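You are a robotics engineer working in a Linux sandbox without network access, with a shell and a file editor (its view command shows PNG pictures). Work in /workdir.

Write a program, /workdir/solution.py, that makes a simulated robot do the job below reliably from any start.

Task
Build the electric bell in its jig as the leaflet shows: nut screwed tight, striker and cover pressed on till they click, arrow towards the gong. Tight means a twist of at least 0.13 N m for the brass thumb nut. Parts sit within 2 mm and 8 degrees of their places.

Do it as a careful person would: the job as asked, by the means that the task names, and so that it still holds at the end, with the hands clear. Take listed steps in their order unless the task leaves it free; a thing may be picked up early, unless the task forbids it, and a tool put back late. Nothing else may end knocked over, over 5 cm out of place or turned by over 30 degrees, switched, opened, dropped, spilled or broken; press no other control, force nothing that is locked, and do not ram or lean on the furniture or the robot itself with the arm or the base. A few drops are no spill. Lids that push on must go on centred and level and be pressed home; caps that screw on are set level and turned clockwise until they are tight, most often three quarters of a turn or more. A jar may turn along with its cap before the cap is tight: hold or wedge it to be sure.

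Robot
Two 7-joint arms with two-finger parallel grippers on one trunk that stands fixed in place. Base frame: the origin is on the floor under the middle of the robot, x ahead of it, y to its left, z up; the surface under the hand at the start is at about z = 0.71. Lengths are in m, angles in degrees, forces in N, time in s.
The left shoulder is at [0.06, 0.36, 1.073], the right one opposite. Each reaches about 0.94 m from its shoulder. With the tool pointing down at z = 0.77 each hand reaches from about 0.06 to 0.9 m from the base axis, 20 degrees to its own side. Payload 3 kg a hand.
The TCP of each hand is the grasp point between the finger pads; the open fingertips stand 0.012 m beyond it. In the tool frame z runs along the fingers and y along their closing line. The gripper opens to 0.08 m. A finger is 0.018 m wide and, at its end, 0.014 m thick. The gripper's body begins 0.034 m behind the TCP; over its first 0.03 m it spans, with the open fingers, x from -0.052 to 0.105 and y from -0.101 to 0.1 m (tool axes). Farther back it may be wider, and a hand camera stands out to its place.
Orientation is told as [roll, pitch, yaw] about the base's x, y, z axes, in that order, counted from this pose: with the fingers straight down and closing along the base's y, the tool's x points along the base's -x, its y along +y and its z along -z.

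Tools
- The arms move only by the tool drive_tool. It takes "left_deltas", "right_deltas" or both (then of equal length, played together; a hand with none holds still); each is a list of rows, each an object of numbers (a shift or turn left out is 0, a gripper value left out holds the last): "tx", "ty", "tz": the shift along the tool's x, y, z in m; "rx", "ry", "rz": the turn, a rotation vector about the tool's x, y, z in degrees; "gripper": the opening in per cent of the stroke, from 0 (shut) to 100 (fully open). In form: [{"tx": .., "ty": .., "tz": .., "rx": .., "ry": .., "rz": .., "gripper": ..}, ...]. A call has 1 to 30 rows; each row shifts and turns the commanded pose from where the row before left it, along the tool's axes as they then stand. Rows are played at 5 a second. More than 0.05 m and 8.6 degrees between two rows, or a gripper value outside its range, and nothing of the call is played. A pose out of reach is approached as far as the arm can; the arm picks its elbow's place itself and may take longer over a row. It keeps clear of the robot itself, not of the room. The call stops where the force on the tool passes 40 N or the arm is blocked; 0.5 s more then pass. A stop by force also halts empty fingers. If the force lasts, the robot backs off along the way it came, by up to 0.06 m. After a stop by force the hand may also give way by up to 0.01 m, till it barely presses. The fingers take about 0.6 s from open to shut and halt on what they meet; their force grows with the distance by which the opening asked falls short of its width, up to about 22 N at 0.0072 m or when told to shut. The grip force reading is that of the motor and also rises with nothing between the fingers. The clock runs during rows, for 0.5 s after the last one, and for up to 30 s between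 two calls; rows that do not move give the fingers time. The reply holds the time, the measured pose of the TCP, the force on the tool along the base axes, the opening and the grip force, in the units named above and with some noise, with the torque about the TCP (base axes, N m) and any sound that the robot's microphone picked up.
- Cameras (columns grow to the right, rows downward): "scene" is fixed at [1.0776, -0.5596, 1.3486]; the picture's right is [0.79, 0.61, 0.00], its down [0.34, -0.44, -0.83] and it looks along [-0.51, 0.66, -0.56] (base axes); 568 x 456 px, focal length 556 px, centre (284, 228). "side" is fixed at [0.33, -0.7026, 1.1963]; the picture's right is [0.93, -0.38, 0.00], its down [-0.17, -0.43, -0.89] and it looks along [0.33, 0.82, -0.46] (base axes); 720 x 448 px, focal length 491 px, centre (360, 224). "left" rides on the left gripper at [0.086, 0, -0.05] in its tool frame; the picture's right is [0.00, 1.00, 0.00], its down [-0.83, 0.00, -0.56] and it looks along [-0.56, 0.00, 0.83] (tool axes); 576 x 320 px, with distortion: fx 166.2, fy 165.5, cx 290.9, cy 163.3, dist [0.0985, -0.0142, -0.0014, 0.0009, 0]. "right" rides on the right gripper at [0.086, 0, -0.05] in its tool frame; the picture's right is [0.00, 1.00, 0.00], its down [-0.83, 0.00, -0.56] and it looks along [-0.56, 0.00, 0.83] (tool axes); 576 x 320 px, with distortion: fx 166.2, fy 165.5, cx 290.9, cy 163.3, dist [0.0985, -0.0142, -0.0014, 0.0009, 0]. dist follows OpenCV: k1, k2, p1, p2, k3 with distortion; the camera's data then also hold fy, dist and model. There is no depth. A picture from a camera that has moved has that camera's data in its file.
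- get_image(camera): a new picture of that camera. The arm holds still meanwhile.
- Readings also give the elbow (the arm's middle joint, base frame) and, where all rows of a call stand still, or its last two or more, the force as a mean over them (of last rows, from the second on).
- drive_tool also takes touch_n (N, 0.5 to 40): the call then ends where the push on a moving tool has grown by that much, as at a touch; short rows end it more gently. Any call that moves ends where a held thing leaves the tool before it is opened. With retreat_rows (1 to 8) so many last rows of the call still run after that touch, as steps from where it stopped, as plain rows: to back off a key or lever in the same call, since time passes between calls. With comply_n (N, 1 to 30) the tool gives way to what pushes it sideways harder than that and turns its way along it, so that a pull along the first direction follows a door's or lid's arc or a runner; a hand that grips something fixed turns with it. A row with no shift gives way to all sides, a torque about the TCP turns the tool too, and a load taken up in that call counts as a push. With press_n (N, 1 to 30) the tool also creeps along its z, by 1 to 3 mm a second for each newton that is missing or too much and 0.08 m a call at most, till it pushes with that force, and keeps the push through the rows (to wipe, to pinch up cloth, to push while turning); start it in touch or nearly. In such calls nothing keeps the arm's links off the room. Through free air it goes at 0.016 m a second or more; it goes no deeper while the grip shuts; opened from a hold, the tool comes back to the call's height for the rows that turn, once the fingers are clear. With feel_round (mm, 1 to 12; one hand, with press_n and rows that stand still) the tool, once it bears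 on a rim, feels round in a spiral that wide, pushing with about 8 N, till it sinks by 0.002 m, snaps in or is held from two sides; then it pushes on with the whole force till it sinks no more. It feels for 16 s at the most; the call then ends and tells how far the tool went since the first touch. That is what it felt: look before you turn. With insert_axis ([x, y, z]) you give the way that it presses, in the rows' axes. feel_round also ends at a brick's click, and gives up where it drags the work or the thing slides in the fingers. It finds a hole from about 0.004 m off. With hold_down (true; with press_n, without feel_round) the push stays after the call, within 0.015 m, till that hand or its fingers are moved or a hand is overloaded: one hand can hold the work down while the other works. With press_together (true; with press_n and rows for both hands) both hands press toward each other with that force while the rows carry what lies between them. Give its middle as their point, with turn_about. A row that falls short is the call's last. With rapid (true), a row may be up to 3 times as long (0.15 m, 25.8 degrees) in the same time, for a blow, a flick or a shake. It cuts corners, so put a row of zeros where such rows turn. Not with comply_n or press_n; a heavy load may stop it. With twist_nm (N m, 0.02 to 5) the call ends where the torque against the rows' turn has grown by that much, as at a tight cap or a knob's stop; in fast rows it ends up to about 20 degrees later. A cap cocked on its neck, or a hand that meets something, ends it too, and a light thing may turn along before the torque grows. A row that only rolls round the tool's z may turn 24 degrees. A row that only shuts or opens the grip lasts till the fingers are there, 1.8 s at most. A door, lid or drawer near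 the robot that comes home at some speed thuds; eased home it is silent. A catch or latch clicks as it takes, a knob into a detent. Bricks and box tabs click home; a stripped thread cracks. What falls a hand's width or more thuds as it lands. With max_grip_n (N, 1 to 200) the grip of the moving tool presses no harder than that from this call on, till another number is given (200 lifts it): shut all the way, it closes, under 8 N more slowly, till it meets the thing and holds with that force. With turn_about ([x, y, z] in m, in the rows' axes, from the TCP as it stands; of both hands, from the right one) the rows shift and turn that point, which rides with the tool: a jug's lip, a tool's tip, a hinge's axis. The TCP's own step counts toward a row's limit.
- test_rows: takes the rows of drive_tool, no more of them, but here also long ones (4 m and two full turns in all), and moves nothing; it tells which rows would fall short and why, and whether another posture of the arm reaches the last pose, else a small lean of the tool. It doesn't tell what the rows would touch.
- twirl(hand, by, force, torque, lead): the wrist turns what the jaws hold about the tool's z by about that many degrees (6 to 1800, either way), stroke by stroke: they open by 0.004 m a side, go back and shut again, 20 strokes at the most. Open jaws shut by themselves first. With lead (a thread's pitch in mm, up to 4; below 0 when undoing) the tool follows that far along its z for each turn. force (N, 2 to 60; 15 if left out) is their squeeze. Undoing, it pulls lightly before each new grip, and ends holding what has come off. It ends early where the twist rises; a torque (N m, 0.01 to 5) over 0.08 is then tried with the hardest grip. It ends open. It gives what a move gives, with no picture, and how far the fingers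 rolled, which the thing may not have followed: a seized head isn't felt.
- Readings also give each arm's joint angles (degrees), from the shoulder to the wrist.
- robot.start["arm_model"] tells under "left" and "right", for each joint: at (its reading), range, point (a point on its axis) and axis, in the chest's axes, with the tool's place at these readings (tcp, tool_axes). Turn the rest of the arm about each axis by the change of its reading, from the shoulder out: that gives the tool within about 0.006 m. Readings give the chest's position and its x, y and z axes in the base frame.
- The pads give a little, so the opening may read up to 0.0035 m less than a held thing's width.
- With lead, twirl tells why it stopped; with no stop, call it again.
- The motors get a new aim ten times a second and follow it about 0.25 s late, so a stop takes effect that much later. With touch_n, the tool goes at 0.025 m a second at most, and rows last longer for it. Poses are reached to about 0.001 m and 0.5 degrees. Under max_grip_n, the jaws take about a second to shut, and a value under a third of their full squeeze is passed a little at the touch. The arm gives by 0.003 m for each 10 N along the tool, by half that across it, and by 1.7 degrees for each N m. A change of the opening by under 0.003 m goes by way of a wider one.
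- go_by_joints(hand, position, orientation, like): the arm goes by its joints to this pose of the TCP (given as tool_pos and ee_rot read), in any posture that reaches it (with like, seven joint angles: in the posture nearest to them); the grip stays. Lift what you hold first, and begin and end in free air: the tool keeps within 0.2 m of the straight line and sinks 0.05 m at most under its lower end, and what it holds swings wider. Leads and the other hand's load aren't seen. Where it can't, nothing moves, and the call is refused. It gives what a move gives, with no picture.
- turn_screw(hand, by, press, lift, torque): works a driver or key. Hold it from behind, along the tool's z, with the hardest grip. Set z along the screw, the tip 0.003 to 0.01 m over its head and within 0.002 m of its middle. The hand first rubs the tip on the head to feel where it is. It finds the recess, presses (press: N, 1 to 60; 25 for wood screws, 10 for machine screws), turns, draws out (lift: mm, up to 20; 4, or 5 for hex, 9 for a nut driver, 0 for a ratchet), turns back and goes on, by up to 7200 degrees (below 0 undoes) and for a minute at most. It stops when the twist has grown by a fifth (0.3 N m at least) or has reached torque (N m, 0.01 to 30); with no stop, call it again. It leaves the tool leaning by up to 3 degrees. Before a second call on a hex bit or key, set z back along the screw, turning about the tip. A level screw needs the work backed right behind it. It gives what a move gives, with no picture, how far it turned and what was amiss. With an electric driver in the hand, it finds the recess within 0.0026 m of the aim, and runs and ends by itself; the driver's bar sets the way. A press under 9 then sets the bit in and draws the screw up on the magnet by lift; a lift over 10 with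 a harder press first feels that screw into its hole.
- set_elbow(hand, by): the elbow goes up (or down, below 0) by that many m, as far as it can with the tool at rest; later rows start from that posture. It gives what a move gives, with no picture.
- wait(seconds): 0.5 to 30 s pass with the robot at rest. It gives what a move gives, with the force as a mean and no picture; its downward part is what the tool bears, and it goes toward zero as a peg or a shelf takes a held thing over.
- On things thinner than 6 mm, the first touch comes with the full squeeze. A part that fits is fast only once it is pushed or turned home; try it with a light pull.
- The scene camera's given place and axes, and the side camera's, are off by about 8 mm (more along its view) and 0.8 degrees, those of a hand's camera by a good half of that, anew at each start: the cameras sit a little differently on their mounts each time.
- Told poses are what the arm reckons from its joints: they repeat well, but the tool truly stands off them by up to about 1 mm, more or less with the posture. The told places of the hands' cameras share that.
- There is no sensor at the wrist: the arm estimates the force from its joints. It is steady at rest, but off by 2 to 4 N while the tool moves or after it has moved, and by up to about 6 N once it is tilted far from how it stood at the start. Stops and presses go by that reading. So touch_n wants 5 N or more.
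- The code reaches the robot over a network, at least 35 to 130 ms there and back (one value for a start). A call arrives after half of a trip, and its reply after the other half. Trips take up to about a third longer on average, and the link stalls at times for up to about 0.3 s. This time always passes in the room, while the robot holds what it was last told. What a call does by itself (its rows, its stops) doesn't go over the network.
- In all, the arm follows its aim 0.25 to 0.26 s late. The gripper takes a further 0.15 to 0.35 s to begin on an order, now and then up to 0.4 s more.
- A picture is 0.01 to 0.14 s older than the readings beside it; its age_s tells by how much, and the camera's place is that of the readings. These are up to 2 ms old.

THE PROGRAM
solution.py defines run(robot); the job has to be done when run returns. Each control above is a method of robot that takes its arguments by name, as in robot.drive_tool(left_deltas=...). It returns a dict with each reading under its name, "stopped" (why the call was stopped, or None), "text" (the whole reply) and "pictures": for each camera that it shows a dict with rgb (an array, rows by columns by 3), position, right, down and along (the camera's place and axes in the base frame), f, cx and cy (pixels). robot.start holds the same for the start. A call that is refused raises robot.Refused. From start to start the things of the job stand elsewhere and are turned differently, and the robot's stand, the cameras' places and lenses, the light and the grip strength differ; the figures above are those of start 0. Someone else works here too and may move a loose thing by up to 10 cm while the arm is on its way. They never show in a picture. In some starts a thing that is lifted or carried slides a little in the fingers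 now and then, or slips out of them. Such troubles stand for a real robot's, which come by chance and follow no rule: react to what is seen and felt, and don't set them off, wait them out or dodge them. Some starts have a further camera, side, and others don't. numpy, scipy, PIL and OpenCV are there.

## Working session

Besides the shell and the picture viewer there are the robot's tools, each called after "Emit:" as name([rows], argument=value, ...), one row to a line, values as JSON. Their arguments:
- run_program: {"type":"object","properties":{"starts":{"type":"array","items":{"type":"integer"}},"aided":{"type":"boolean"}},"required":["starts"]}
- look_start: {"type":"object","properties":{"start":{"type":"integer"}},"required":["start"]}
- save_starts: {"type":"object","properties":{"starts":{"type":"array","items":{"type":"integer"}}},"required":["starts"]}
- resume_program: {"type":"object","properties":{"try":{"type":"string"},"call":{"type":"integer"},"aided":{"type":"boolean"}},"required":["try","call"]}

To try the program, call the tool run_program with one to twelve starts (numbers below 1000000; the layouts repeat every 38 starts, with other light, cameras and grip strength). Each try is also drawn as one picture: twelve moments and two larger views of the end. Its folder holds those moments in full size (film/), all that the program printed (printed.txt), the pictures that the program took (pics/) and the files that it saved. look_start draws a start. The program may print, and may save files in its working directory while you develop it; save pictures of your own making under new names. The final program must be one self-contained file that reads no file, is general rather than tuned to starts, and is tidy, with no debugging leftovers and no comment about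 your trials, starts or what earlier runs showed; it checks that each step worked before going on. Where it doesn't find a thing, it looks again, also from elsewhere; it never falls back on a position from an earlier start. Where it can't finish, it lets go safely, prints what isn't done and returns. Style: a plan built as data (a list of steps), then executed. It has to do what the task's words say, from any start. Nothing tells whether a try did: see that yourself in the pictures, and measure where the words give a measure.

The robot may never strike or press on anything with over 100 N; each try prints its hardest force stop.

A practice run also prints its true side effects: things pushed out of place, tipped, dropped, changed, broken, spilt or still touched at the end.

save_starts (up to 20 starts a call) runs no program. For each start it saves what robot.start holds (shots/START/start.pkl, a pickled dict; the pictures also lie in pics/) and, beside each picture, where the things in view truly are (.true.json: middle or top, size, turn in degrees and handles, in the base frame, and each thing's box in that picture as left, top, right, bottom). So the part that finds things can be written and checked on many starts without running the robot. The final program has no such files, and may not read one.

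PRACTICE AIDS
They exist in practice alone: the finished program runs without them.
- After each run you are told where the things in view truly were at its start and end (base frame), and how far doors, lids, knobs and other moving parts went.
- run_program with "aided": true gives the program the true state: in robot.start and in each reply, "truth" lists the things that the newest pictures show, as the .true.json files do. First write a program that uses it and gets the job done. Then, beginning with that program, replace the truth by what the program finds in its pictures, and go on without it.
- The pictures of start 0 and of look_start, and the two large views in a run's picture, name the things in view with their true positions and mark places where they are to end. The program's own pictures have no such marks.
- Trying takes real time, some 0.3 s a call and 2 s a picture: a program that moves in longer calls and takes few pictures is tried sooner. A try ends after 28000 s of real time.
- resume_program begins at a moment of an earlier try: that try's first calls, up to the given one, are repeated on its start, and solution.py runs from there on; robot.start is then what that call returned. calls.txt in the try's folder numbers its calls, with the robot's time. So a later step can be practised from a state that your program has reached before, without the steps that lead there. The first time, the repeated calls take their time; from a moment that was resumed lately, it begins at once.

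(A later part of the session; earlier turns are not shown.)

```bash
cd /workdir; cat src/a_geo.py src/b_kit.py src/c_kin.py
```

```text
from collections import namedtuple
from functools import lru_cache

import cv2
import numpy as np
from scipy.spatial import ConvexHull
from scipy.spatial.transform import Rotation

EX, EY, EZ = np.eye(3)


# ---------------------------------------------------------------- poses (4 x 4 matrices, mm and degrees)

def pose(at=(0, 0, 0), turn=(0, 0, 0)):
    """A pose from a place and either a rotation vector or a rotation matrix."""
    turn = np.asarray(turn, float)
    out = np.eye(4)
    out[:3, :3] = turn if turn.ndim == 2 else cv2.Rodrigues(np.radians(turn))[0]
    out[:3, 3] = at
    return out


def spin(degrees):
    return pose(turn=(0, 0, degrees))


def inv(p):
    return pose(-p[:3, :3].T @ p[:3, 3], p[:3, :3].T)


def carry(p, points):
    """Points moved by a pose, or by each of a stack of poses."""
    points = np.asarray(points, float)
    if p.ndim == 2:
        return points @ p[:3, :3].T + p[:3, 3]
    return points @ p[:, :3, :3].transpose(0, 2, 1) + p[:, None, :3, 3]


def shifted(p, by):
    return pose(by) @ p


def nudged(p, step, about):
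    """A pose after a small shift and turn (six numbers) about a point."""
    return pose(about + step[:3], step[3:]) @ shifted(p, -about)


def rotvec(p):
    return Rotation.from_matrix(p[:3, :3]).as_rotvec(degrees=True)


def norm(v):
    return np.linalg.norm(v, axis=-1)


def unit(v):
    v = np.asarray(v, float)
    return v / np.maximum(norm(v), 1e-9)[..., None]


def angle(a, b):
    return np.degrees(np.arccos(np.clip(unit(a) @ unit(b), -1, 1)))


def apart(a, b):
    """Distance and angle between two poses."""
    return norm(a[:3, 3] - b[:3, 3]), norm(rotvec(inv(a) @ b))


def sphere(count):
    """Directions spread evenly all round."""
    k = np.arange(count) + 0.5
    z, turn = 1 - 2 * k / count, np.pi * (1 + 5 ** 0.5) * k
    return np.c_[np.sqrt(1 - z * z) * np.cos(turn), np.sqrt(1 - z * z) * np.sin(turn), z]


def stack(places, turns):
    """Poses from places and rotation vectors."""
    out = np.tile(np.eye(4), (len(places), 1, 1))
    out[:, :3, :3], out[:, :3, 3] = Rotation.from_rotvec(turns, degrees=True).as_matrix(), places
    return out


def swing(a, b):
    """The least turn that takes direction a to direction b."""
    axis = np.cross(a, b)
    if norm(axis) < 1e-6:
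        axis = np.cross(a, [0.6, 0.8, 0.01])
    return pose(turn=unit(axis) * angle(a, b))


# ---------------------------------------------------------------- shapes made of convex solids

STANDS_OUT = {'print': 1, 'plate': 1, 'hole': -1, 'pad': -1}      # always lighter, or darker, than their surround


class Solid:
    """The convex hull of some corners, of one material."""

    def __init__(self, material, corners):
        self.material = material
        self.corners = np.asarray(corners, float)
        self.hull = ConvexHull(self.corners)
        self.planes = np.unique(self.hull.equations.round(5), axis=0)
        self.middle = self.corners.mean(0)
        self.radius = norm(self.corners - self.middle).max()

    def moved(self, p):
        return Solid(self.material, carry(p, self.corners))

    def gap(self, points):
        """How far the points lie outside (a lower bound), below 0 inside."""
        return (points @ self.planes[:, :3].T + self.planes[:, 3]).max(-1)

    def distance(self, points):
        """The same, but nearly true beside edges and corners too."""
        ways = np.vstack([self.planes[:, :3], sphere(100)])
        return (points @ ways.T - (self.corners @ ways.T).max(0)).max(-1)

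    def blocks(self, points, eye):
        """Which of the points this solid hides from the eye."""
        here = points @ self.planes[:, :3].T + self.planes[:, 3] + 0.02
        there = self.planes[:, :3] @ eye + self.planes[:, 3] + 0.02
        with np.errstate(divide='ignore', invalid='ignore'):
            cross = here / (here - there)
        enter = np.where(here > 0, np.where(there < 0, cross, 2), 0).max(1)
        leave = np.where((there > 0) & (here <= 0), cross, 1).min(1)
        return enter < leave

    def reach(self, eye, rays):
        """How many lengths of each ray it is from the eye to this solid; infinite where the ray misses it."""
        out, to = np.full(len(rays), np.inf, np.float32), self.middle - eye
        near = np.flatnonzero(to @ to - (rays @ to.astype(np.float32)) ** 2 < self.radius ** 2)
        rates = self.planes[:, :3].astype(np.float32) @ rays[near].T + np.float32(1e-9)
        cross = -(self.planes[:, :3] @ eye + self.planes[:, 3]).astype(np.float32)[:, None] / rates
        enter, leave = np.where(rates < 0, cross, 0).max(0), np.where(rates > 0, cross, np.inf).min(0)
        out[near] = np.where((0 < enter) & (enter < leave), enter, np.inf)
        return out


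def box(material, xs, ys, zs):
    return Solid(material, [(x, y, z) for x in xs for y in ys for z in zs])


def lathe(material, profile, at=(0, 0), sides=24):
    """A round solid about a vertical axis, from (radius, height) pairs."""
    turns = np.arange(sides) * 2 * np.pi / sides
    return Solid(material, [(at[0] + r * np.cos(t), at[1] + r * np.sin(t), z) for r, z in profile for t in turns])


def prism(material, outline, zs):
    return Solid(material, [(x, y, z) for x, y in outline for z in zs])


def mirrored(solid):
    """A solid and its mirror image in y."""
    return [solid, Solid(solid.material, solid.corners * (1, -1, 1))]


def skin(solids, spacing):
    """Points spread evenly over the outside of some solids, with their normals and materials."""
    chance = np.random.default_rng(0)
    points, normals, materials = [], [], []
    for solid in solids:
        faces = solid.corners[solid.hull.simplices]
        areas = norm(np.cross(faces[:, 1] - faces[:, 0], faces[:, 2] - faces[:, 0])) / 2
        count = max(4, round(areas.sum() / spacing ** 2))
        picks = np.searchsorted(np.cumsum(areas), (np.arange(count) + 0.5) / count * areas.sum())
        points.append((faces[picks] * chance.dirichlet((1, 1, 1), count)[:, :, None]).sum(1))
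        normals.append(solid.hull.equations[picks, :3])
        materials += [solid.material] * count
    points, normals = np.vstack(points), np.vstack(normals)
    outside = np.min([s.gap(points + 0.01 * normals) for s in solids], 0) > 0
    return points[outside], normals[outside], np.array(materials)[outside]


def hidden(solids, points, eye):
    out = np.zeros(len(points), bool)
    rays = unit(points - eye)
    for solid in solids:
        to = solid.middle - eye
        near = ~out & (to @ to - (rays @ to) ** 2 < solid.radius ** 2)
        if near.any():
            out[near] = solid.blocks(points[near], eye)
    return out


class Shape:
    """Solids, with points spread along their edges."""

    def __init__(self, solids, spacing=1.2):
        self.solids = solids
        rows = []
        for solid in solids:
            hull = solid.hull
            thick = -solid.gap(solid.middle) > 0.1
            for face, others in enumerate(hull.neighbors):
                for k, other in enumerate(others):
                    first, second = hull.equations[[face, other], :3]
                    if other < face or first @ second > 0.9999:
                        continue
                    a, b = solid.corners[np.delete(hull.simplices[face], k)]
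                    count = max(1, round(norm(b - a) / spacing))
                    rest = np.r_[(b - a) / count, first, second, thick and first @ second < 0.78,
                                 STANDS_OUT.get(solid.material, 0)]
                    rows += [np.r_[a + (b - a) * (i + 0.5) / count, rest] for i in range(count)]
        rows = np.array(rows)
        rows = rows[np.min([s.gap(rows[:, :3]) for s in solids], 0) > -0.02]
        self.points, self.steps, self.first, self.second = np.split(rows[:, :12], 4, axis=1)
        self.sharp, self.sign = rows[:, 12] > 0, rows[:, 13]
        self.corners = np.vstack([s.corners for s in solids])
        self.middle = (self.corners.min(0) + self.corners.max(0)) / 2
        self.radius = norm(self.corners - self.middle).max()

    def edges(self, eye):
        """Numbers of the edge points that show from an eye, and which of these are outline rather than crease."""
        to = eye - self.points
        a, b = (to * self.first).sum(1) > 0, (to * self.second).sum(1) > 0
        ids = np.flatnonzero((a != b) | (a & b & self.sharp))
        ids = ids[~hidden(self.solids, self.points[ids], eye)]
        return ids, (a != b)[ids]
# ---------------------------------------------------------------- the kit, the bench and the hand
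# The jig's frame has its origin under the middle of the bell's base, on top of the board;
# x runs towards the gong, y away from the robot. A part's frame lies parallel to it once the part is built in.

BENCH_Z = -15
STUD_X, YOKE_X, PILLAR_X, COVER_X = 36, -29.3, -56.3, -39.3
TIP = 11.85


def rounded(a, b, r):
    return [(i * (a - r + r * np.cos(t)), j * (b - r + r * np.sin(t)))
            for i in (1, -1) for j in (1, -1) for t in np.radians([0, 22.5, 45, 67.5, 90])]


def dot(material, radius, z, at=(0, 0)):
    return lathe(material, [(radius, z), (radius, z + (0.06 if z else -0.06))], at, 16)


def rim(material, outer, inner, zs):
    """A rectangular frame, as four mitred bars."""
    (a, b), (c, d) = outer, inner
    return (mirrored(prism(material, [(-a, b), (a, b), (c, d), (-c, d)], zs))
            + [prism(material, [(s * a, -b), (s * a, b), (s * c, d), (s * c, -d)], zs) for s in (1, -1)])


BENCH = [box('wood', (-700, 480), (-135, 700), (BENCH_Z - 30, BENCH_Z))]
BOARD = [box('board', (-250, 250), (-100, 100), (BENCH_Z, 0))]
FITTINGS = (rim('white', (83.8, 48.8), (76.7, 41.6), (0, 6.6))
            + [box('white', (-45, 45), (-95, -81), (0, 0.1)), box('white', (-209, -193), (-1.3, 41.9), (0, 12.7))]
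            + [lathe('steel', [(3, 0), (3, 2), (1.5, 4)], at, 8) for at in ((-203, -52), (-136, -52), (224, -52), (224, 45))])
PILLAR = [box('black', (PILLAR_X - 5.7, PILLAR_X + 5.7), (-15.7, 15.7), (8, 38))]
BASE = ([box('black', (-75, 75), (-40, 40), (0, 8)),
         lathe('steel', [(3.7, 8), (3.7, 26)], (STUD_X, 0), 12), lathe('steel', [(2.5, 26), (2.5, 37.5)], (STUD_X, 0), 12)]
        + PILLAR + mirrored(lathe('steel', [(1.8, 38), (1.8, 44.5)], (PILLAR_X, 9), 12))
        + mirrored(lathe('brass', [(3.5, 8), (3.5, 11)], (66.2, 31.1), 12))
        + mirrored(box('black', (YOKE_X - 8.4, YOKE_X + 8.4), (10, 25.5), (8, 12))))
FURNITURE = [box('card', (-97, 97), (-120, 120), (0, 142)).moved(pose((-383, 268, BENCH_Z), (0, 0, 4))),
             box('machine', (-270, 300), (250, 700), (BENCH_Z, 80)),
             box('machine', (-340, 300), (335, 700), (BENCH_Z, 245)),
             box('machine', (-700, -300), (345, 700), (BENCH_Z, 480)),
             box('machine', (-340, 300), (520, 700), (BENCH_Z, 480))]
LEAFLET = [box('plate', (-210, 210), (-96, 96.5), (0, 1.7)),
           Solid('card', [(x, y, z) for x in (-210, 210) for y, z in ((-96, 3), (-93, 2), (46, 265), (49, 263))]),
           Solid('card', [(x, y, z) for x in (-127, 127) for y, z in ((-92, 2), (95, 2), (15, 200))])]
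LANDMARKS = Shape(rim('print', (83.8, 48.8), (76.9, 41.55), (6.5, 6.6)) + [box('board', (-250, 250), (-100, 100), (-0.1, 0))], 3)

YOKE = ([box('steel', (-5.8, 5.8), (-22.85, 22.85), (0, 7.8))]
        + mirrored(Solid('iron', [(i * r, 15 + j * r, z) for i in (1, -1) for j in (1, -1)
                                  for r, z in ((3.5, 7.8), (3.5, 27), (2.3, 29))])))
FLANGE = [(i * x, j * y) for i in (1, -1) for j in (1, -1) for x, y in ((12.4, 2), (12.1, 6), (9.8, 9.8), (5.9, 11.9))]
COIL = [prism('flange', FLANGE, (0, 1)), prism('flange', FLANGE, (18, 19)), lathe('copper', [(9.3, 1), (9.3, 18)]),
        box('label', (-12, 12), (-5.6, 5.6), (19, 19.04)),
        box('hole', (-3.65, 3.65), (-3.65, 3.65), (19.04, 19.1)), box('hole', (-3.65, 3.65), (-3.65, 3.65), (-0.06, 0))]
SPACER = [lathe('white', [(8.9, 0), (8.9, 18)]), dot('bore', 4.2, 0), dot('bore', 4.2, 18)]
GONG = [lathe('mirror', [(28.9, 0), (28.9, 5), (27.4, 12.7)], sides=36),
        lathe('chrome', [(27.3, 12.7), (25.3, 14.4), (17, 15.9), (10, 16.7), (5, 17)], sides=36), dot('hole', 4, 17)]
NUT = [lathe('brass', [(10, 0), (10, 11.3), (7.6, 13.8)]), dot('hole', 3.1, 0)]
STRIKER = ([box('brass', (-5.9, 5.9), (-15.9, 15.9), (0, 11.6)), box('steel', (5.9, 15.4), (-7, 7), (1.9, 2.3)),
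            box('steel', (15.4, 39.2), (-21, 21), (2, 3.4)), box('steel', (39.2, 71), (-0.6, 0.6), (2.6, 3.8)),
            lathe('brass', [(3.2 * np.cos(t), 3.2 * np.sin(t) - 7.6) for t in np.radians([-72, -36, 0, 36, 72])], (70.9, 0), 12)]
           + mirrored(dot('hole', 2.35, 11.6, (0, 9))) + mirrored(dot('hole', 2.35, 0, (0, 9))))
COVER = [box('red', (-28.9, 28.9), (-34.5, 34.5), (0, 46.9)), box('print', (-21.1, 5.2), (-6.7, 6.7), (46.9, 46.96)),
         prism('print', [(11.9, 8.5), (11.9, -8.5), (24.5, 0)], (46.9, 46.96)), box('slot', (28.9, 28.96), (-3.6, 3.6), (0, 36.8))]
TAPE = [prism('tape', [(r * np.cos(t), r * np.sin(t)) for r in (38, 46) for t in np.radians([a, a + 15])], (0, 8))
        for a in range(0, 360, 15)]

PALM = [Solid('hand', [(i * x, j * y, z) for i in (1, -1) for j in (1, -1)
                       for x, y, z in ((15, 92, -34), (20, 101, -45), (24, 101, -110), (32, 30, -75), (32, 30, -110))]),
        box('hand', (-52, -30), (-16, 16), (-84, -41)),
        Solid('hand', [(x, y, z) for y in (-17, 17) for x, z in ((86, -41), (109, -64), (87, -86), (65, -58), (28, -95))]),
        lathe('hand', [(46, -95), (46, -160)], sides=12), box('hand', (-34, 34), (0, 97), (-148, -105))]
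FINGER = [box('hand', (-9, 9), (0, 14.5), (-6.5, TIP)),
          Solid('hand', [(i * x, y, z) for i in (1, -1) for x, y, z in ((9, 9, -6.5), (9, 17, -6.5), (11, 10, -34), (11, 27, -34))])]
PADS = Shape(mirrored(box('pad', (-9.4, 9.4), (40.4, 49.1), (-5.8, 8.5))))
# ---------------------------------------------------------------- arm kinematics

DOWN = pose(turn=(0, 180, 0))


def tool_pose(reading, side):
    turn = Rotation.from_euler('xyz', reading[side + '_ee_rot'], degrees=True).as_matrix()
    return pose(1000 * np.array(reading[side + '_tool_pos']), turn) @ DOWN


class Chain:
    """One arm's joints, for whole stacks of postures at once."""

    def __init__(self, start, side):
        model = start['arm_model'][side]
        chest = pose(1000 * np.array(start['chest position']), np.array(start['chest axes']).T)
        self.zero = np.array(model['at'])
        self.low, self.high = np.array(model['range']).T
        self.points = carry(chest, 1000 * np.array(model['point']))
        self.axes = unit(np.array(model['axis']) @ chest[:3, :3].T)
        self.tool = tool_pose(start, side)

    def forward(self, joints):
        """Tool poses, joint places and joint axes."""
        count = len(joints)
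        turn, shift = np.tile(np.eye(3), (count, 1, 1)), np.zeros((count, 3))
        points, axes = [], []
        for point, axis, change in zip(self.points, self.axes, (joints - self.zero).T):
            points.append(turn @ point + shift)
            axes.append(turn @ axis)
            turn = turn @ Rotation.from_rotvec(change[:, None] * axis, degrees=True).as_matrix()
            shift = points[-1] - turn @ point
        frames = np.tile(np.eye(4), (count, 1, 1))
        frames[:, :3, :3], frames[:, :3, 3] = turn, shift
        return frames @ self.tool, np.stack(points, 1), np.stack(axes, 1)

    def solve(self, goals, seeds=None, rounds=24):
        """Elbow-up postures for tool poses, and their room to the joint limits (below 0: out of reach)."""
        if seeds is None:
            ahead = goals[:, :3, 3] - 150 * goals[:, :3, 2] - self.points[0]
            joints = np.tile([0., 25, 0, 110, 0, 45, 0], (len(goals), 1))
            joints[:, 0] = np.degrees(np.arctan2(ahead[:, 1], ahead[:, 0])) * self.axes[0, 2]
            tools, _, axes = self.forward(joints)
            twist = Rotation.from_matrix(goals[:, :3, :3] @ tools[:, :3, :3].transpose(0, 2, 1)).as_quat()
            roll = 2 * np.degrees(np.arctan2((twist[:, :3] * axes[:, 6]).sum(1), twist[:, 3]))
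            middle = (self.low[6] + self.high[6]) / 2
            joints[:, 6] = (roll - middle + 180) % 360 - 180 + middle
        else:
            joints = np.array(seeds, float)
        for turn in range(rounds):
            tools, points, axes = self.forward(joints)
            twist = Rotation.from_matrix(goals[:, :3, :3] @ tools[:, :3, :3].transpose(0, 2, 1)).as_rotvec()
            miss = np.c_[(goals - tools)[:, :3, 3] / 300, twist]
            rates = np.concatenate([np.cross(axes, tools[:, None, :3, 3] - points) / 300, axes], 2)
            wish = np.zeros_like(joints)
            if turn < rounds - 5:
                wish[:, 2] = -0.3 * joints[:, 2]
                wish += np.maximum(self.low + 25 - joints, 0) - np.maximum(joints - self.high + 25, 0)
            wish = np.radians(wish)[:, :, None]
            square = rates.transpose(0, 2, 1) @ rates + 1e-3 * np.eye(6)
            step = wish + rates @ np.linalg.solve(square, miss[:, :, None] - rates.transpose(0, 2, 1) @ wish)
            step = np.degrees(step[:, :, 0])
            joints = joints + step / np.maximum(1, np.abs(step).max(1, keepdims=True) / 20)
            joints = np.clip(joints, self.low, self.high)
        room = np.minimum(joints - self.low, self.high - joints)
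        room[:, 3] = np.minimum(joints[:, 3] - 30, room[:, 3])
        return joints, np.where(norm(miss) < 0.005, room.min(1), -1)
```

```bash
cd /workdir; cat src/d_view.py src/e_map.py src/f_hand.py
```

```text
# ---------------------------------------------------------------- pictures, and fitting shapes to their edges

FINE = 64                                              # slopes of brightness are kept in such fractions of a level


def sample(image, pixels, method=cv2.INTER_LINEAR):
    pixels = pixels.astype(np.float32)
    return cv2.remap(image, pixels[..., 0], pixels[..., 1], method, borderMode=cv2.BORDER_REPLICATE)


def camera_pose(picture):
    axes = Rotation.from_matrix(np.c_[picture['right'], picture['down'], picture['along']])
    return pose(1000 * np.array(picture['position']), axes.as_matrix())


class View:
    """A hand camera's picture; 'told' is the tool's pose in the robot's frame."""

    def __init__(self, picture, told, opening):
        self.rgb, self.told, self.opening = picture['rgb'], told, opening
        self.size = np.array(self.rgb.shape[1::-1])
        self.focal = np.array([picture['f'], picture.get('fy', picture['f'])])
        self.centre = np.array([picture['cx'], picture['cy']]) - 0.25
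        self.lens = np.array(picture.get('dist', np.zeros(5)), float)
        smooth = cv2.GaussianBlur(self.rgb.astype(np.float32), (0, 0), 0.6)
        self.slopes = [cv2.Sobel(smooth, cv2.CV_32F, 1 - k, k, scale=FINE / 8).round().astype(np.int16) for k in (0, 1)]
        self.hand = [PALM[0].moved(pose((0, 0, -11)))] + [s for f in FINGER for s in mirrored(f.moved(pose((0, opening / 2, 0))))]
        self.put(np.eye(4), inv(told) @ camera_pose(picture))

    def put(self, tool, mount):
        """Say where the tool was in the frame that things are fitted in, and the camera on the tool."""
        self.tool, self.mount = tool, mount
        self.eye, self.back = (tool @ mount)[:3, 3], inv(tool @ mount)

    def project(self, points):
        return np.stack(self.pixels(*np.moveaxis(points @ self.back[:3, :3].T + self.back[:3, 3], -1, 0)), -1)

    def pixels(self, x, y, depth):
        """Columns and rows of points given in the camera's frame."""
        depth = np.maximum(depth, 1)
        x, y = x / depth, y / depth
        square = np.minimum(x * x + y * y, 5)
        k1, k2, p1, p2, fx, fy, cx, cy = np.r_[self.lens[:4], self.focal, self.centre].tolist()
        bend = 1 + square * (k1 + square * k2) + 2 * p1 * y + 2 * p2 * x
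        return (x * bend + p2 * square) * fx + cx, (y * bend + p1 * square) * fy + cy

    def rays(self):
        """The direction that each pixel looks in."""
        wanted = np.mgrid[:self.size[1], :self.size[0]].reshape(2, -1)[::-1].astype(np.float32)
        flat = np.zeros_like(wanted)
        for _ in range(7):
            flat += (wanted - self.pixels(*flat, np.float32(1))) * np.float32(0.8 / self.focal[0])
        return unit(np.c_[flat.T, np.ones(flat.shape[1])] @ self.back[:3, :3]).astype(np.float32)

    def shows(self, points, others=()):
        """Which points are in the picture and behind neither the hand nor other solids."""
        pixels, to_tool = self.project(points), inv(self.tool)
        ok = (pixels > 3).all(1) & (pixels < self.size - 4).all(1) & (carry(self.back, points)[:, 2] > 15)
        ok[ok] = ~hidden(self.hand, carry(to_tool, points[ok]), self.mount[:3, 3])
        ok[ok] = ~hidden(others, points[ok], self.eye)
        return ok

    def match(self, points, steps, outward, reach):
        """Look across model edges for the picture's edges.

        'outward' points to the darker side where that is known, else it is 0. Gives each edge's
        offset in pixels, how that changes as the point moves, its contrast and its length."""
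        pixels = self.project(points)
        rates = np.stack([self.project(points + 0.01 * axis) - pixels for axis in np.eye(3)], 2) / 0.01
        along = (rates @ steps[:, :, None])[:, :, 0]
        across = unit(along[:, ::-1] * (-1, 1))
        pull = (across[:, None] @ rates)[:, 0]
        darker = np.sign((pull * outward).sum(1))[:, None]
        offsets = np.arange(-reach - 0.5, reach + 0.6, 0.5)
        probes = pixels[:, None] + offsets[:, None] * across[:, None]
        slope = sum(sample(self.slopes[k], probes, cv2.INTER_CUBIC) * across[:, k, None, None] for k in (0, 1)) / FINE
        strength = np.where(darker == 0, norm(slope) / 3 ** 0.5, np.maximum(-darker * slope.mean(2), 0))
        inner = strength[:, 1:-1]
        peaks = inner * (inner >= strength[:, :-2]) * (inner > strength[:, 2:])
        best, rows = (peaks * np.exp(-0.8 * (offsets[1:-1] / reach) ** 2)).argmax(1), np.arange(len(points))
        before, top, after = (strength[rows, best + k] for k in range(3))
        fine = np.clip(0.5 * (before - after) / np.minimum(before - 2 * top + after, -1e-6), -1, 1)
        return -(offsets[best + 1] + 0.5 * fine), pull, peaks[rows, best], norm(along)


def edge_terms(view, shape, at, reach, about, others=(), keep=None):
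    """Normal equations for moving a shape onto its edges in one view, and the edge length found and expected."""
    ids, outline = shape.edges(carry(inv(at), view.eye))
    points = carry(at, shape.points[ids])
    ok = view.shows(points, others) if keep is None else keep[ids]
    if ok.sum() < 3:
        return np.zeros((6, 6)), np.zeros(6), 0, 0
    ids, outline, points = ids[ok], outline[ok], points[ok]
    outward = (shape.first[ids] + shape.second[ids]) * (shape.sign[ids] * outline)[:, None]
    offset, pull, contrast, length = view.match(points, shape.steps[ids] @ at[:3, :3].T, outward @ at[:3, :3].T, reach)
    trust = np.clip((contrast - 0.8) / 6, 0, 1) / (1 + (offset / max(reach / 3, 0.45)) ** 2)
    weight = trust * np.minimum(length, 2) / 0.8
    rows = np.c_[pull, np.radians(np.cross(points - about, pull))]
    return rows.T @ (rows * weight[:, None]), rows.T @ (weight * offset), trust @ length, length.sum()


def refine(shape, at, views, reaches, doubt, others=(), home=None, axes=np.eye(3)):
    """Fit a shape's pose to its edges, doubting the home pose by so much along and about some axes.

    Gives the pose and the share of its edges that were found."""
    start, axes = at if home is None else home, np.kron(np.eye(2), axes)
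    prior = axes @ np.diag(1 / np.square(doubt)) @ axes.T
    for reach in reaches:
        about = carry(at, shape.middle)
        square, slope, found, expected = (sum(t) for t in zip(*(edge_terms(v, shape, at, reach, about, others) for v in views)))
        moved = np.r_[about - carry(start, shape.middle), rotvec(at @ inv(start))]
        at = nudged(at, -np.linalg.solve(square + prior + np.diag([0.3] * 3 + [0.03] * 3), slope + prior @ moved), about)
    return at, found / max(expected, 20)


def twist_in(frame, about):
    """Matrix that turns a small shift and turn about a frame's origin, in its axes, into one about a point outside."""
    turn, lever = frame[:3, :3], np.radians(about - frame[:3, 3])
    return np.block([[turn, np.cross(turn.T, lever).T], [np.zeros((3, 3)), turn]])


def find_pads(views, mount):
    """Where the camera sits on the tool, roughly, from the dark pads of the open fingers."""
    view = views[0]
    view.put(np.eye(4), mount)
    ids, outline = PADS.edges(view.eye)
    ids = ids[outline & PAD_EDGES[ids]]
    points = PADS.points[ids]
    outward = view.project(points + 0.1 * (PADS.first[ids] + PADS.second[ids])) - view.project(points)
    along = unit(view.project(points + 0.1 * PADS.steps[ids]) - view.project(points))
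    outward = unit(outward - along * (outward * along).sum(1, keepdims=True))
    shifts = np.mgrid[-13.5:14:0.9, -13.5:14:0.9, -13.5:14:0.9].reshape(3, -1).T
    pixels = view.project(points - shifts[:, None])
    slopes = [np.median([v.slopes[k].mean(2, np.float32) for v in views], 0) / FINE for k in (0, 1)]
    rise = sum(sample(slopes[k], pixels) * outward[:, k] for k in (0, 1))
    return shifted(mount, shifts[np.clip(rise, -5, 5).sum(1).argmax()])


PAD_EDGES = (np.abs(PADS.points[:, 1]) > 42) | (PADS.points[:, 2] < -2)
PLAY = np.diag([0.3 ** 2] * 3 + [0.06 ** 2] * 3)       # how far a told pose may be off, mm and degrees squared


def calibrate(views, jig, mount, reaches, pads=1.0):
    """Fit the jig's pose in one arm's told frame, and its camera's pose on the tool, to the jig's edges and the pads."""
    first = mount
    for reach in reaches:
        square = np.diag([1e-3] * 3 + [30, 30, 1e-2] + [1e-2] * 3 + [2] * 3)
        slope = square @ np.r_[0, 0, 0, rotvec(jig @ spin(90)) @ jig[:3, :3] * (1, 1, 0), (inv(first) @ mount)[:3, 3], rotvec(inv(first) @ mount)]
        found = expected = 0
        for view in views:
            view.put(np.eye(4), mount)
            terms = edge_terms(view, PADS, np.eye(4), min(reach, 2), view.eye, keep=PAD_EDGES)
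            rows = np.c_[np.zeros((6, 6)), -twist_in(mount, view.eye)]
            square += rows.T @ terms[0] @ rows * pads / len(views)
            slope += rows.T @ terms[1] * pads / len(views)
            view.put(inv(jig) @ view.told, mount)
            terms = edge_terms(view, LANDMARKS, np.eye(4), reach, view.eye, PILLAR)
            slack = np.linalg.inv(np.eye(6) + terms[0] @ PLAY)
            rows = np.c_[twist_in(np.eye(4), view.eye), -twist_in(view.tool @ mount, view.eye)]
            square += rows.T @ slack @ terms[0] @ rows
            slope += rows.T @ slack @ terms[1]
            found, expected = found + terms[2], expected + terms[3]
        step = -np.linalg.solve(square, slope)
        jig, mount = jig @ pose(step[:3], step[3:6]), mount @ pose(step[6:9], step[9:])
    for view in views:
        view.put(inv(jig) @ view.told, mount)
    return jig, mount, found / max(expected, 1)


def find_jig(view):
    """The jig's rough pose in the robot's frame, by its white frame round the black base, and how well that matches."""
    view.put(view.told, view.mount)
    x, y = np.meshgrid(np.arange(200., 900, 2), np.arange(-450., 400, 2))
    grey = np.sqrt(sample(view.rgb, view.project(np.stack([x, y, np.full_like(x, 732)], -1))).astype(np.float32).min(2))
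    u, v = np.meshgrid(np.arange(-110., 111, 2), np.arange(-110., 111, 2))
    best = 0, None
    for turn in range(-120, -59, 3):
        local = np.abs(carry(spin(-turn), np.stack([u, v, 0 * u], -1)))
        outside = np.maximum(local[..., 0] - 80, local[..., 1] - 45)
        pattern = np.select([outside < -4, outside < 4, outside < 14], [-0.25, 1, -0.2], 0).astype(np.float32)
        scores = cv2.matchTemplate(grey, cv2.GaussianBlur(pattern, (0, 0), 1), cv2.TM_CCOEFF_NORMED)
        _, score, _, (column, row) = cv2.minMaxLoc(scores)
        if score > best[0]:
            best = score, pose((x[0, column + 55], y[row + 55, 0], 725), (0, 0, turn))
    return best
# ---------------------------------------------------------------- what stands where, for keeping clear

MAP_LOW, MAP_SIZE = np.array([-750, -450]), np.array([1500, 1150])


def stamp(heights, solids):
    """Raise a height map (one cell a millimetre) to the tops of some solids."""
    for solid in solids:
        low = np.clip(np.floor(solid.corners[:, :2].min(0) - MAP_LOW), 0, MAP_SIZE - 1).astype(int)
        high = np.clip(np.ceil(solid.corners[:, :2].max(0) - MAP_LOW), 0, MAP_SIZE - 1).astype(int) + 1
        x, y = np.ogrid[low[0]:high[0], low[1]:high[1]]
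        top, bottom = np.inf, -np.inf
        for a, b, c, d in solid.planes:
            level = -(a * (x + MAP_LOW[0]) + b * (y + MAP_LOW[1]) + d) / (c if abs(c) > 1e-6 else 1e-6)
            top, bottom = (np.minimum(top, level), bottom) if c > -1e-6 else (top, np.maximum(bottom, level))
        patch = heights[low[0]:high[0], low[1]:high[1]]
        patch[:] = np.where(top >= bottom, np.maximum(patch, top), patch)
    return heights


def height(heights, points):
    cells = np.clip(np.rint(points[..., :2] - MAP_LOW).astype(int), 0, MAP_SIZE - 1)
    return heights[cells[..., 0], cells[..., 1]]


def outer_points(solids, spacing):
    shape = Shape(solids, spacing)
    return np.vstack([shape.corners, shape.points, skin(solids, spacing)[0]])


GROUND = stamp(np.full(MAP_SIZE, BENCH_Z, np.float32), BOARD + FITTINGS + BASE)
ROOM = stamp(GROUND.copy(), FURNITURE)
PALM_POINTS = outer_points(PALM, 14)
FINGER_POINTS = np.vstack([outer_points(FINGER[:1], 3.5), outer_points(FINGER[1:], 6)])
PALM_CORNERS, FINGER_CORNERS = (np.vstack([s.corners for s in solids]) for solids in (PALM, FINGER))
TIP_POINTS = np.array([(x, y, TIP) for x in np.linspace(-9, 9, 5) for y in np.linspace(0, 14.5, 4)])


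class Clutter:
    """The room with some loose things in it."""

    def __init__(self, solids, overhangs):
        self.heights, self.overhangs = stamp(ROOM.copy(), solids), overhangs
        self.grown = {}

    def room(self, points, margin):
        """The least height of some points over whatever lies within a margin of them."""
        if margin not in self.grown:
            form = cv2.MORPH_ELLIPSE if margin < 12 else cv2.MORPH_RECT
            self.grown[margin] = cv2.dilate(self.heights, cv2.getStructuringElement(form, (2 * margin + 1,) * 2)).astype(np.float16)
        room = points[..., 2] - height(self.grown[margin], points)
        for solid in self.overhangs:
            near = points[..., 0] < solid.corners[:, 0].max() + margin + 12
            room[near] = np.minimum(room[near], 10 * (solid.gap(points[near]) - margin))
        return room.min(-1)

    def ball_room(self, centres, radius):
        """How far each row of balls keeps from everything."""
        under = centres[:, :, None] + radius * unit([(0, 0, -1), (1, 0, -1), (0, 1, -1), (-1, 0, -1), (0, -1, -1)])
        sides = [solid.distance(centres).min(1) - radius for solid in FURNITURE + self.overhangs]
        return np.min([self.room(under.reshape(len(centres), -1, 3), 8), *sides], 0)

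    def finger_room(self, tools, opening, margin, points=FINGER_POINTS):
        side = tools[:, None, :3, 1] * np.reshape(opening, (-1, 1, 1)) / 2
        return np.minimum(*(self.room(carry(tools, points * (1, sign, 1)) + sign * side, margin) for sign in (1, -1)))

    def hand_room(self, tools, opening, margin, load=None):
        """The least height of the hand, and of the points it carries, over things near it, for each tool pose."""
        room = np.minimum(self.finger_room(tools, opening, margin), self.room(carry(tools, PALM_POINTS), margin + 6) - 1)
        return room if load is None else np.minimum(room, self.room(carry(tools, load), margin))
# ---------------------------------------------------------------- one hand

ROW = 'tx', 'ty', 'tz', 'rx', 'ry', 'rz'
FOREARM = (310, 0), (230, 0), (160, 40), (80, 68), (0, 78), (0, 0)       # balls that fill it: how far back and aside
CRUISE = 85                                            # the tool's least height on longer ways


class Setback(Exception):
    """Something did not go as planned; the step starts over."""


def between(a, b, millimetres, degrees):
    """Poses on the straight way from a to b, b included."""
    distance, turn = apart(a, b)
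    count = max(1, int(np.ceil(max(distance / millimetres, turn / degrees))))
    shift, turn = b[:3, 3] - a[:3, 3], rotvec(b @ inv(a))
    return [nudged(a, np.r_[shift, turn] * k / count, a[:3, 3]) for k in range(1, count + 1)]


class Hand:
    """One arm with its gripper and camera. Poses are in the jig's frame, as this arm reckons it."""

    def __init__(self, robot, side):
        self.robot, self.side = robot, side
        self.chain = Chain(robot.start, side)
        self.reading = robot.start
        self.aim = tool_pose(robot.start, side)
        self.mount = inv(self.aim) @ camera_pose(robot.start['pictures'][side])
        self.jig = np.eye(4)
        self.load = None                                  # points of what it carries, in the tool's frame
        self.clicks = 0

    @property
    def tool(self):
        return inv(self.jig) @ tool_pose(self.reading, self.side)

    @property
    def goal(self):
        return inv(self.jig) @ self.aim

    @property
    def opening(self):
        return 1000 * self.reading[self.side + '_gripper_width']

    @property
    def joints(self):
        return np.array(self.reading[self.side + '_joint angles'])

    def note(self, reading):
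        """Take in the reply to a move."""
        self.reading, self.aim = reading, tool_pose(reading, self.side)
        self.clicks += any(line.startswith('heard') and ('snap' in line or 'click' in line) for line in reading['text'].splitlines())

    def drive(self, poses, opening=None, **options):
        """Play one row for each pose. Gives the reason for a stop, if there was one."""
        for first in range(0, len(poses), 30):
            aims = [self.aim] + [self.jig @ target for target in poses[first:first + 30]]
            steps = [inv(a) @ b for a, b in zip(aims, aims[1:])]
            rows = [dict(zip(ROW, np.r_[step[:3, 3] / 1000, rotvec(step)].round(7).tolist())) for step in steps]
            if opening is not None:
                rows[0]['gripper'] = float(np.clip(opening / 0.8, 0, 100))
            self.note(self.robot.drive_tool(**{self.side + '_deltas': rows}, **options))
            if not self.reading['stopped'] and 'press_n' not in options:
                self.aim = aims[-1]
            if self.reading['stopped']:
                return self.reading['stopped']
        return None

    def move(self, target, pace=40, **options):
        return self.drive(between(self.goal, target, pace, 8), **options)

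    def ease(self, target, pace):
        """Go gently towards a pose, till something is in the way. Gives the distance that is left."""
        for force in (7, 9):
            stop = self.drive(between(self.goal, target, pace, 4), touch_n=force)
            left = (target - self.tool)[:3, 3] @ target[:3, 2]
            if not stop or left < 1.5:
                break
        return left

    def grip(self, opening):
        return self.drive([self.goal], opening)

    def roll_room(self):
        """How far the wrist can still roll about the tool's z, forwards and backwards."""
        rooms = self.chain.high[6] - self.joints[6], self.joints[6] - self.chain.low[6]
        return rooms if self.chain.axes[6] @ self.chain.tool[:3, 2] > 0 else rooms[::-1]

    def look(self):
        self.reading = self.robot.wait(seconds=0.5)
        picture = self.robot.get_image(camera=self.side)['pictures'][self.side]
        view = View(picture, tool_pose(self.reading, self.side), self.opening)
        view.put(self.tool, self.mount)
        return view

    def postures(self, tools, clutter, seeds=None):
        """Postures for tool poses, and their room to the joint limits; below 0 where the arm can't be."""
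        joints, room = self.chain.solve(self.jig @ tools, seeds)
        _, points, axes = self.chain.forward(joints)
        balls = [points[:, 4] - back * axes[:, 4] + aside * axes[:, 5] for back, aside in FOREARM]
        balls += [points[:, 6] - back * axes[:, 6] for back in (90, 130)]
        return joints, np.where(clutter.ball_room(carry(inv(self.jig), np.stack(balls, 1)), 52) > 6, room, -1)

    def route(self, target, clutter):
        """A clear way to a pose: straight if that is free, else by way of a greater height."""
        start = self.goal
        for lift in (None, 0, 30, 70, 130, 200, 300):
            ends = [start, target]
            if lift is None and norm((start - target)[:2, 3]) > 70 and min(start[2, 3], target[2, 3]) < CRUISE:
                continue
            if lift is not None:
                level = min(max(start[2, 3], target[2, 3], max(min(start[2, 3], target[2, 3]), CRUISE) + lift), 400)
                ends = [shifted(end, (0, 0, level - end[2, 3])) for end in ends]
            joints, room = self.postures(np.array(ends), clutter)
            joints[0] = self.chain.solve(self.jig @ ends[0][None], self.joints[None])[0][0]
            count = int(max(apart(*ends)[0] / 30, np.abs(joints[1] - joints[0]).max() / 6)) + 1
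            share = np.linspace(0, 1, count + 1)[1:, None]
            seeds = joints[0] + (joints[1] - joints[0]) * share
            across = inv(self.jig) @ self.chain.forward(seeds)[0]
            across[:, :3, 3] = ends[0][:3, 3] + (ends[1] - ends[0])[:3, 3] * share
            across[-1] = ends[1]
            if room[1] < 0 or self.postures(across, clutter, seeds)[1].min() < 0:
                continue
            fine = np.array([p for a, b in zip([ends[0], *across], across) for p in between(a, b, 10, 4)])
            down = np.array(between(ends[1], target, 10, 4))
            if (clutter.hand_room(fine, self.opening, 8, self.load).min() > 6
                    and clutter.hand_room(down, self.opening, 2, self.load).min() > 0):
                corners = [start, ends[0], *across, target]
                return [p for a, b in zip(corners, corners[1:]) if max(apart(a, b)) > 0.01 for p in between(a, b, 45, 8.4)]
        return None

    def travel(self, target, clutter, **options):
        way = self.route(target, clutter)
        if way is None:
            raise Setback('no clear way for the %s hand' % self.side)
        stop = self.drive(way or [target], **options)
        if stop or max(apart(self.tool, target)) > 5:
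            raise Setback(stop or 'the %s hand fell short' % self.side)

    def facing(self, spot, heading, lean, distance):
        """The tool pose that has the camera look at a spot, heading that way and leaning that far from straight down."""
        camera = spin(heading - 90) @ pose(turn=(180 + lean, 0, 0)) @ spin(180)
        return pose(spot) @ camera @ pose((0, 0, -distance)) @ inv(self.mount)
```

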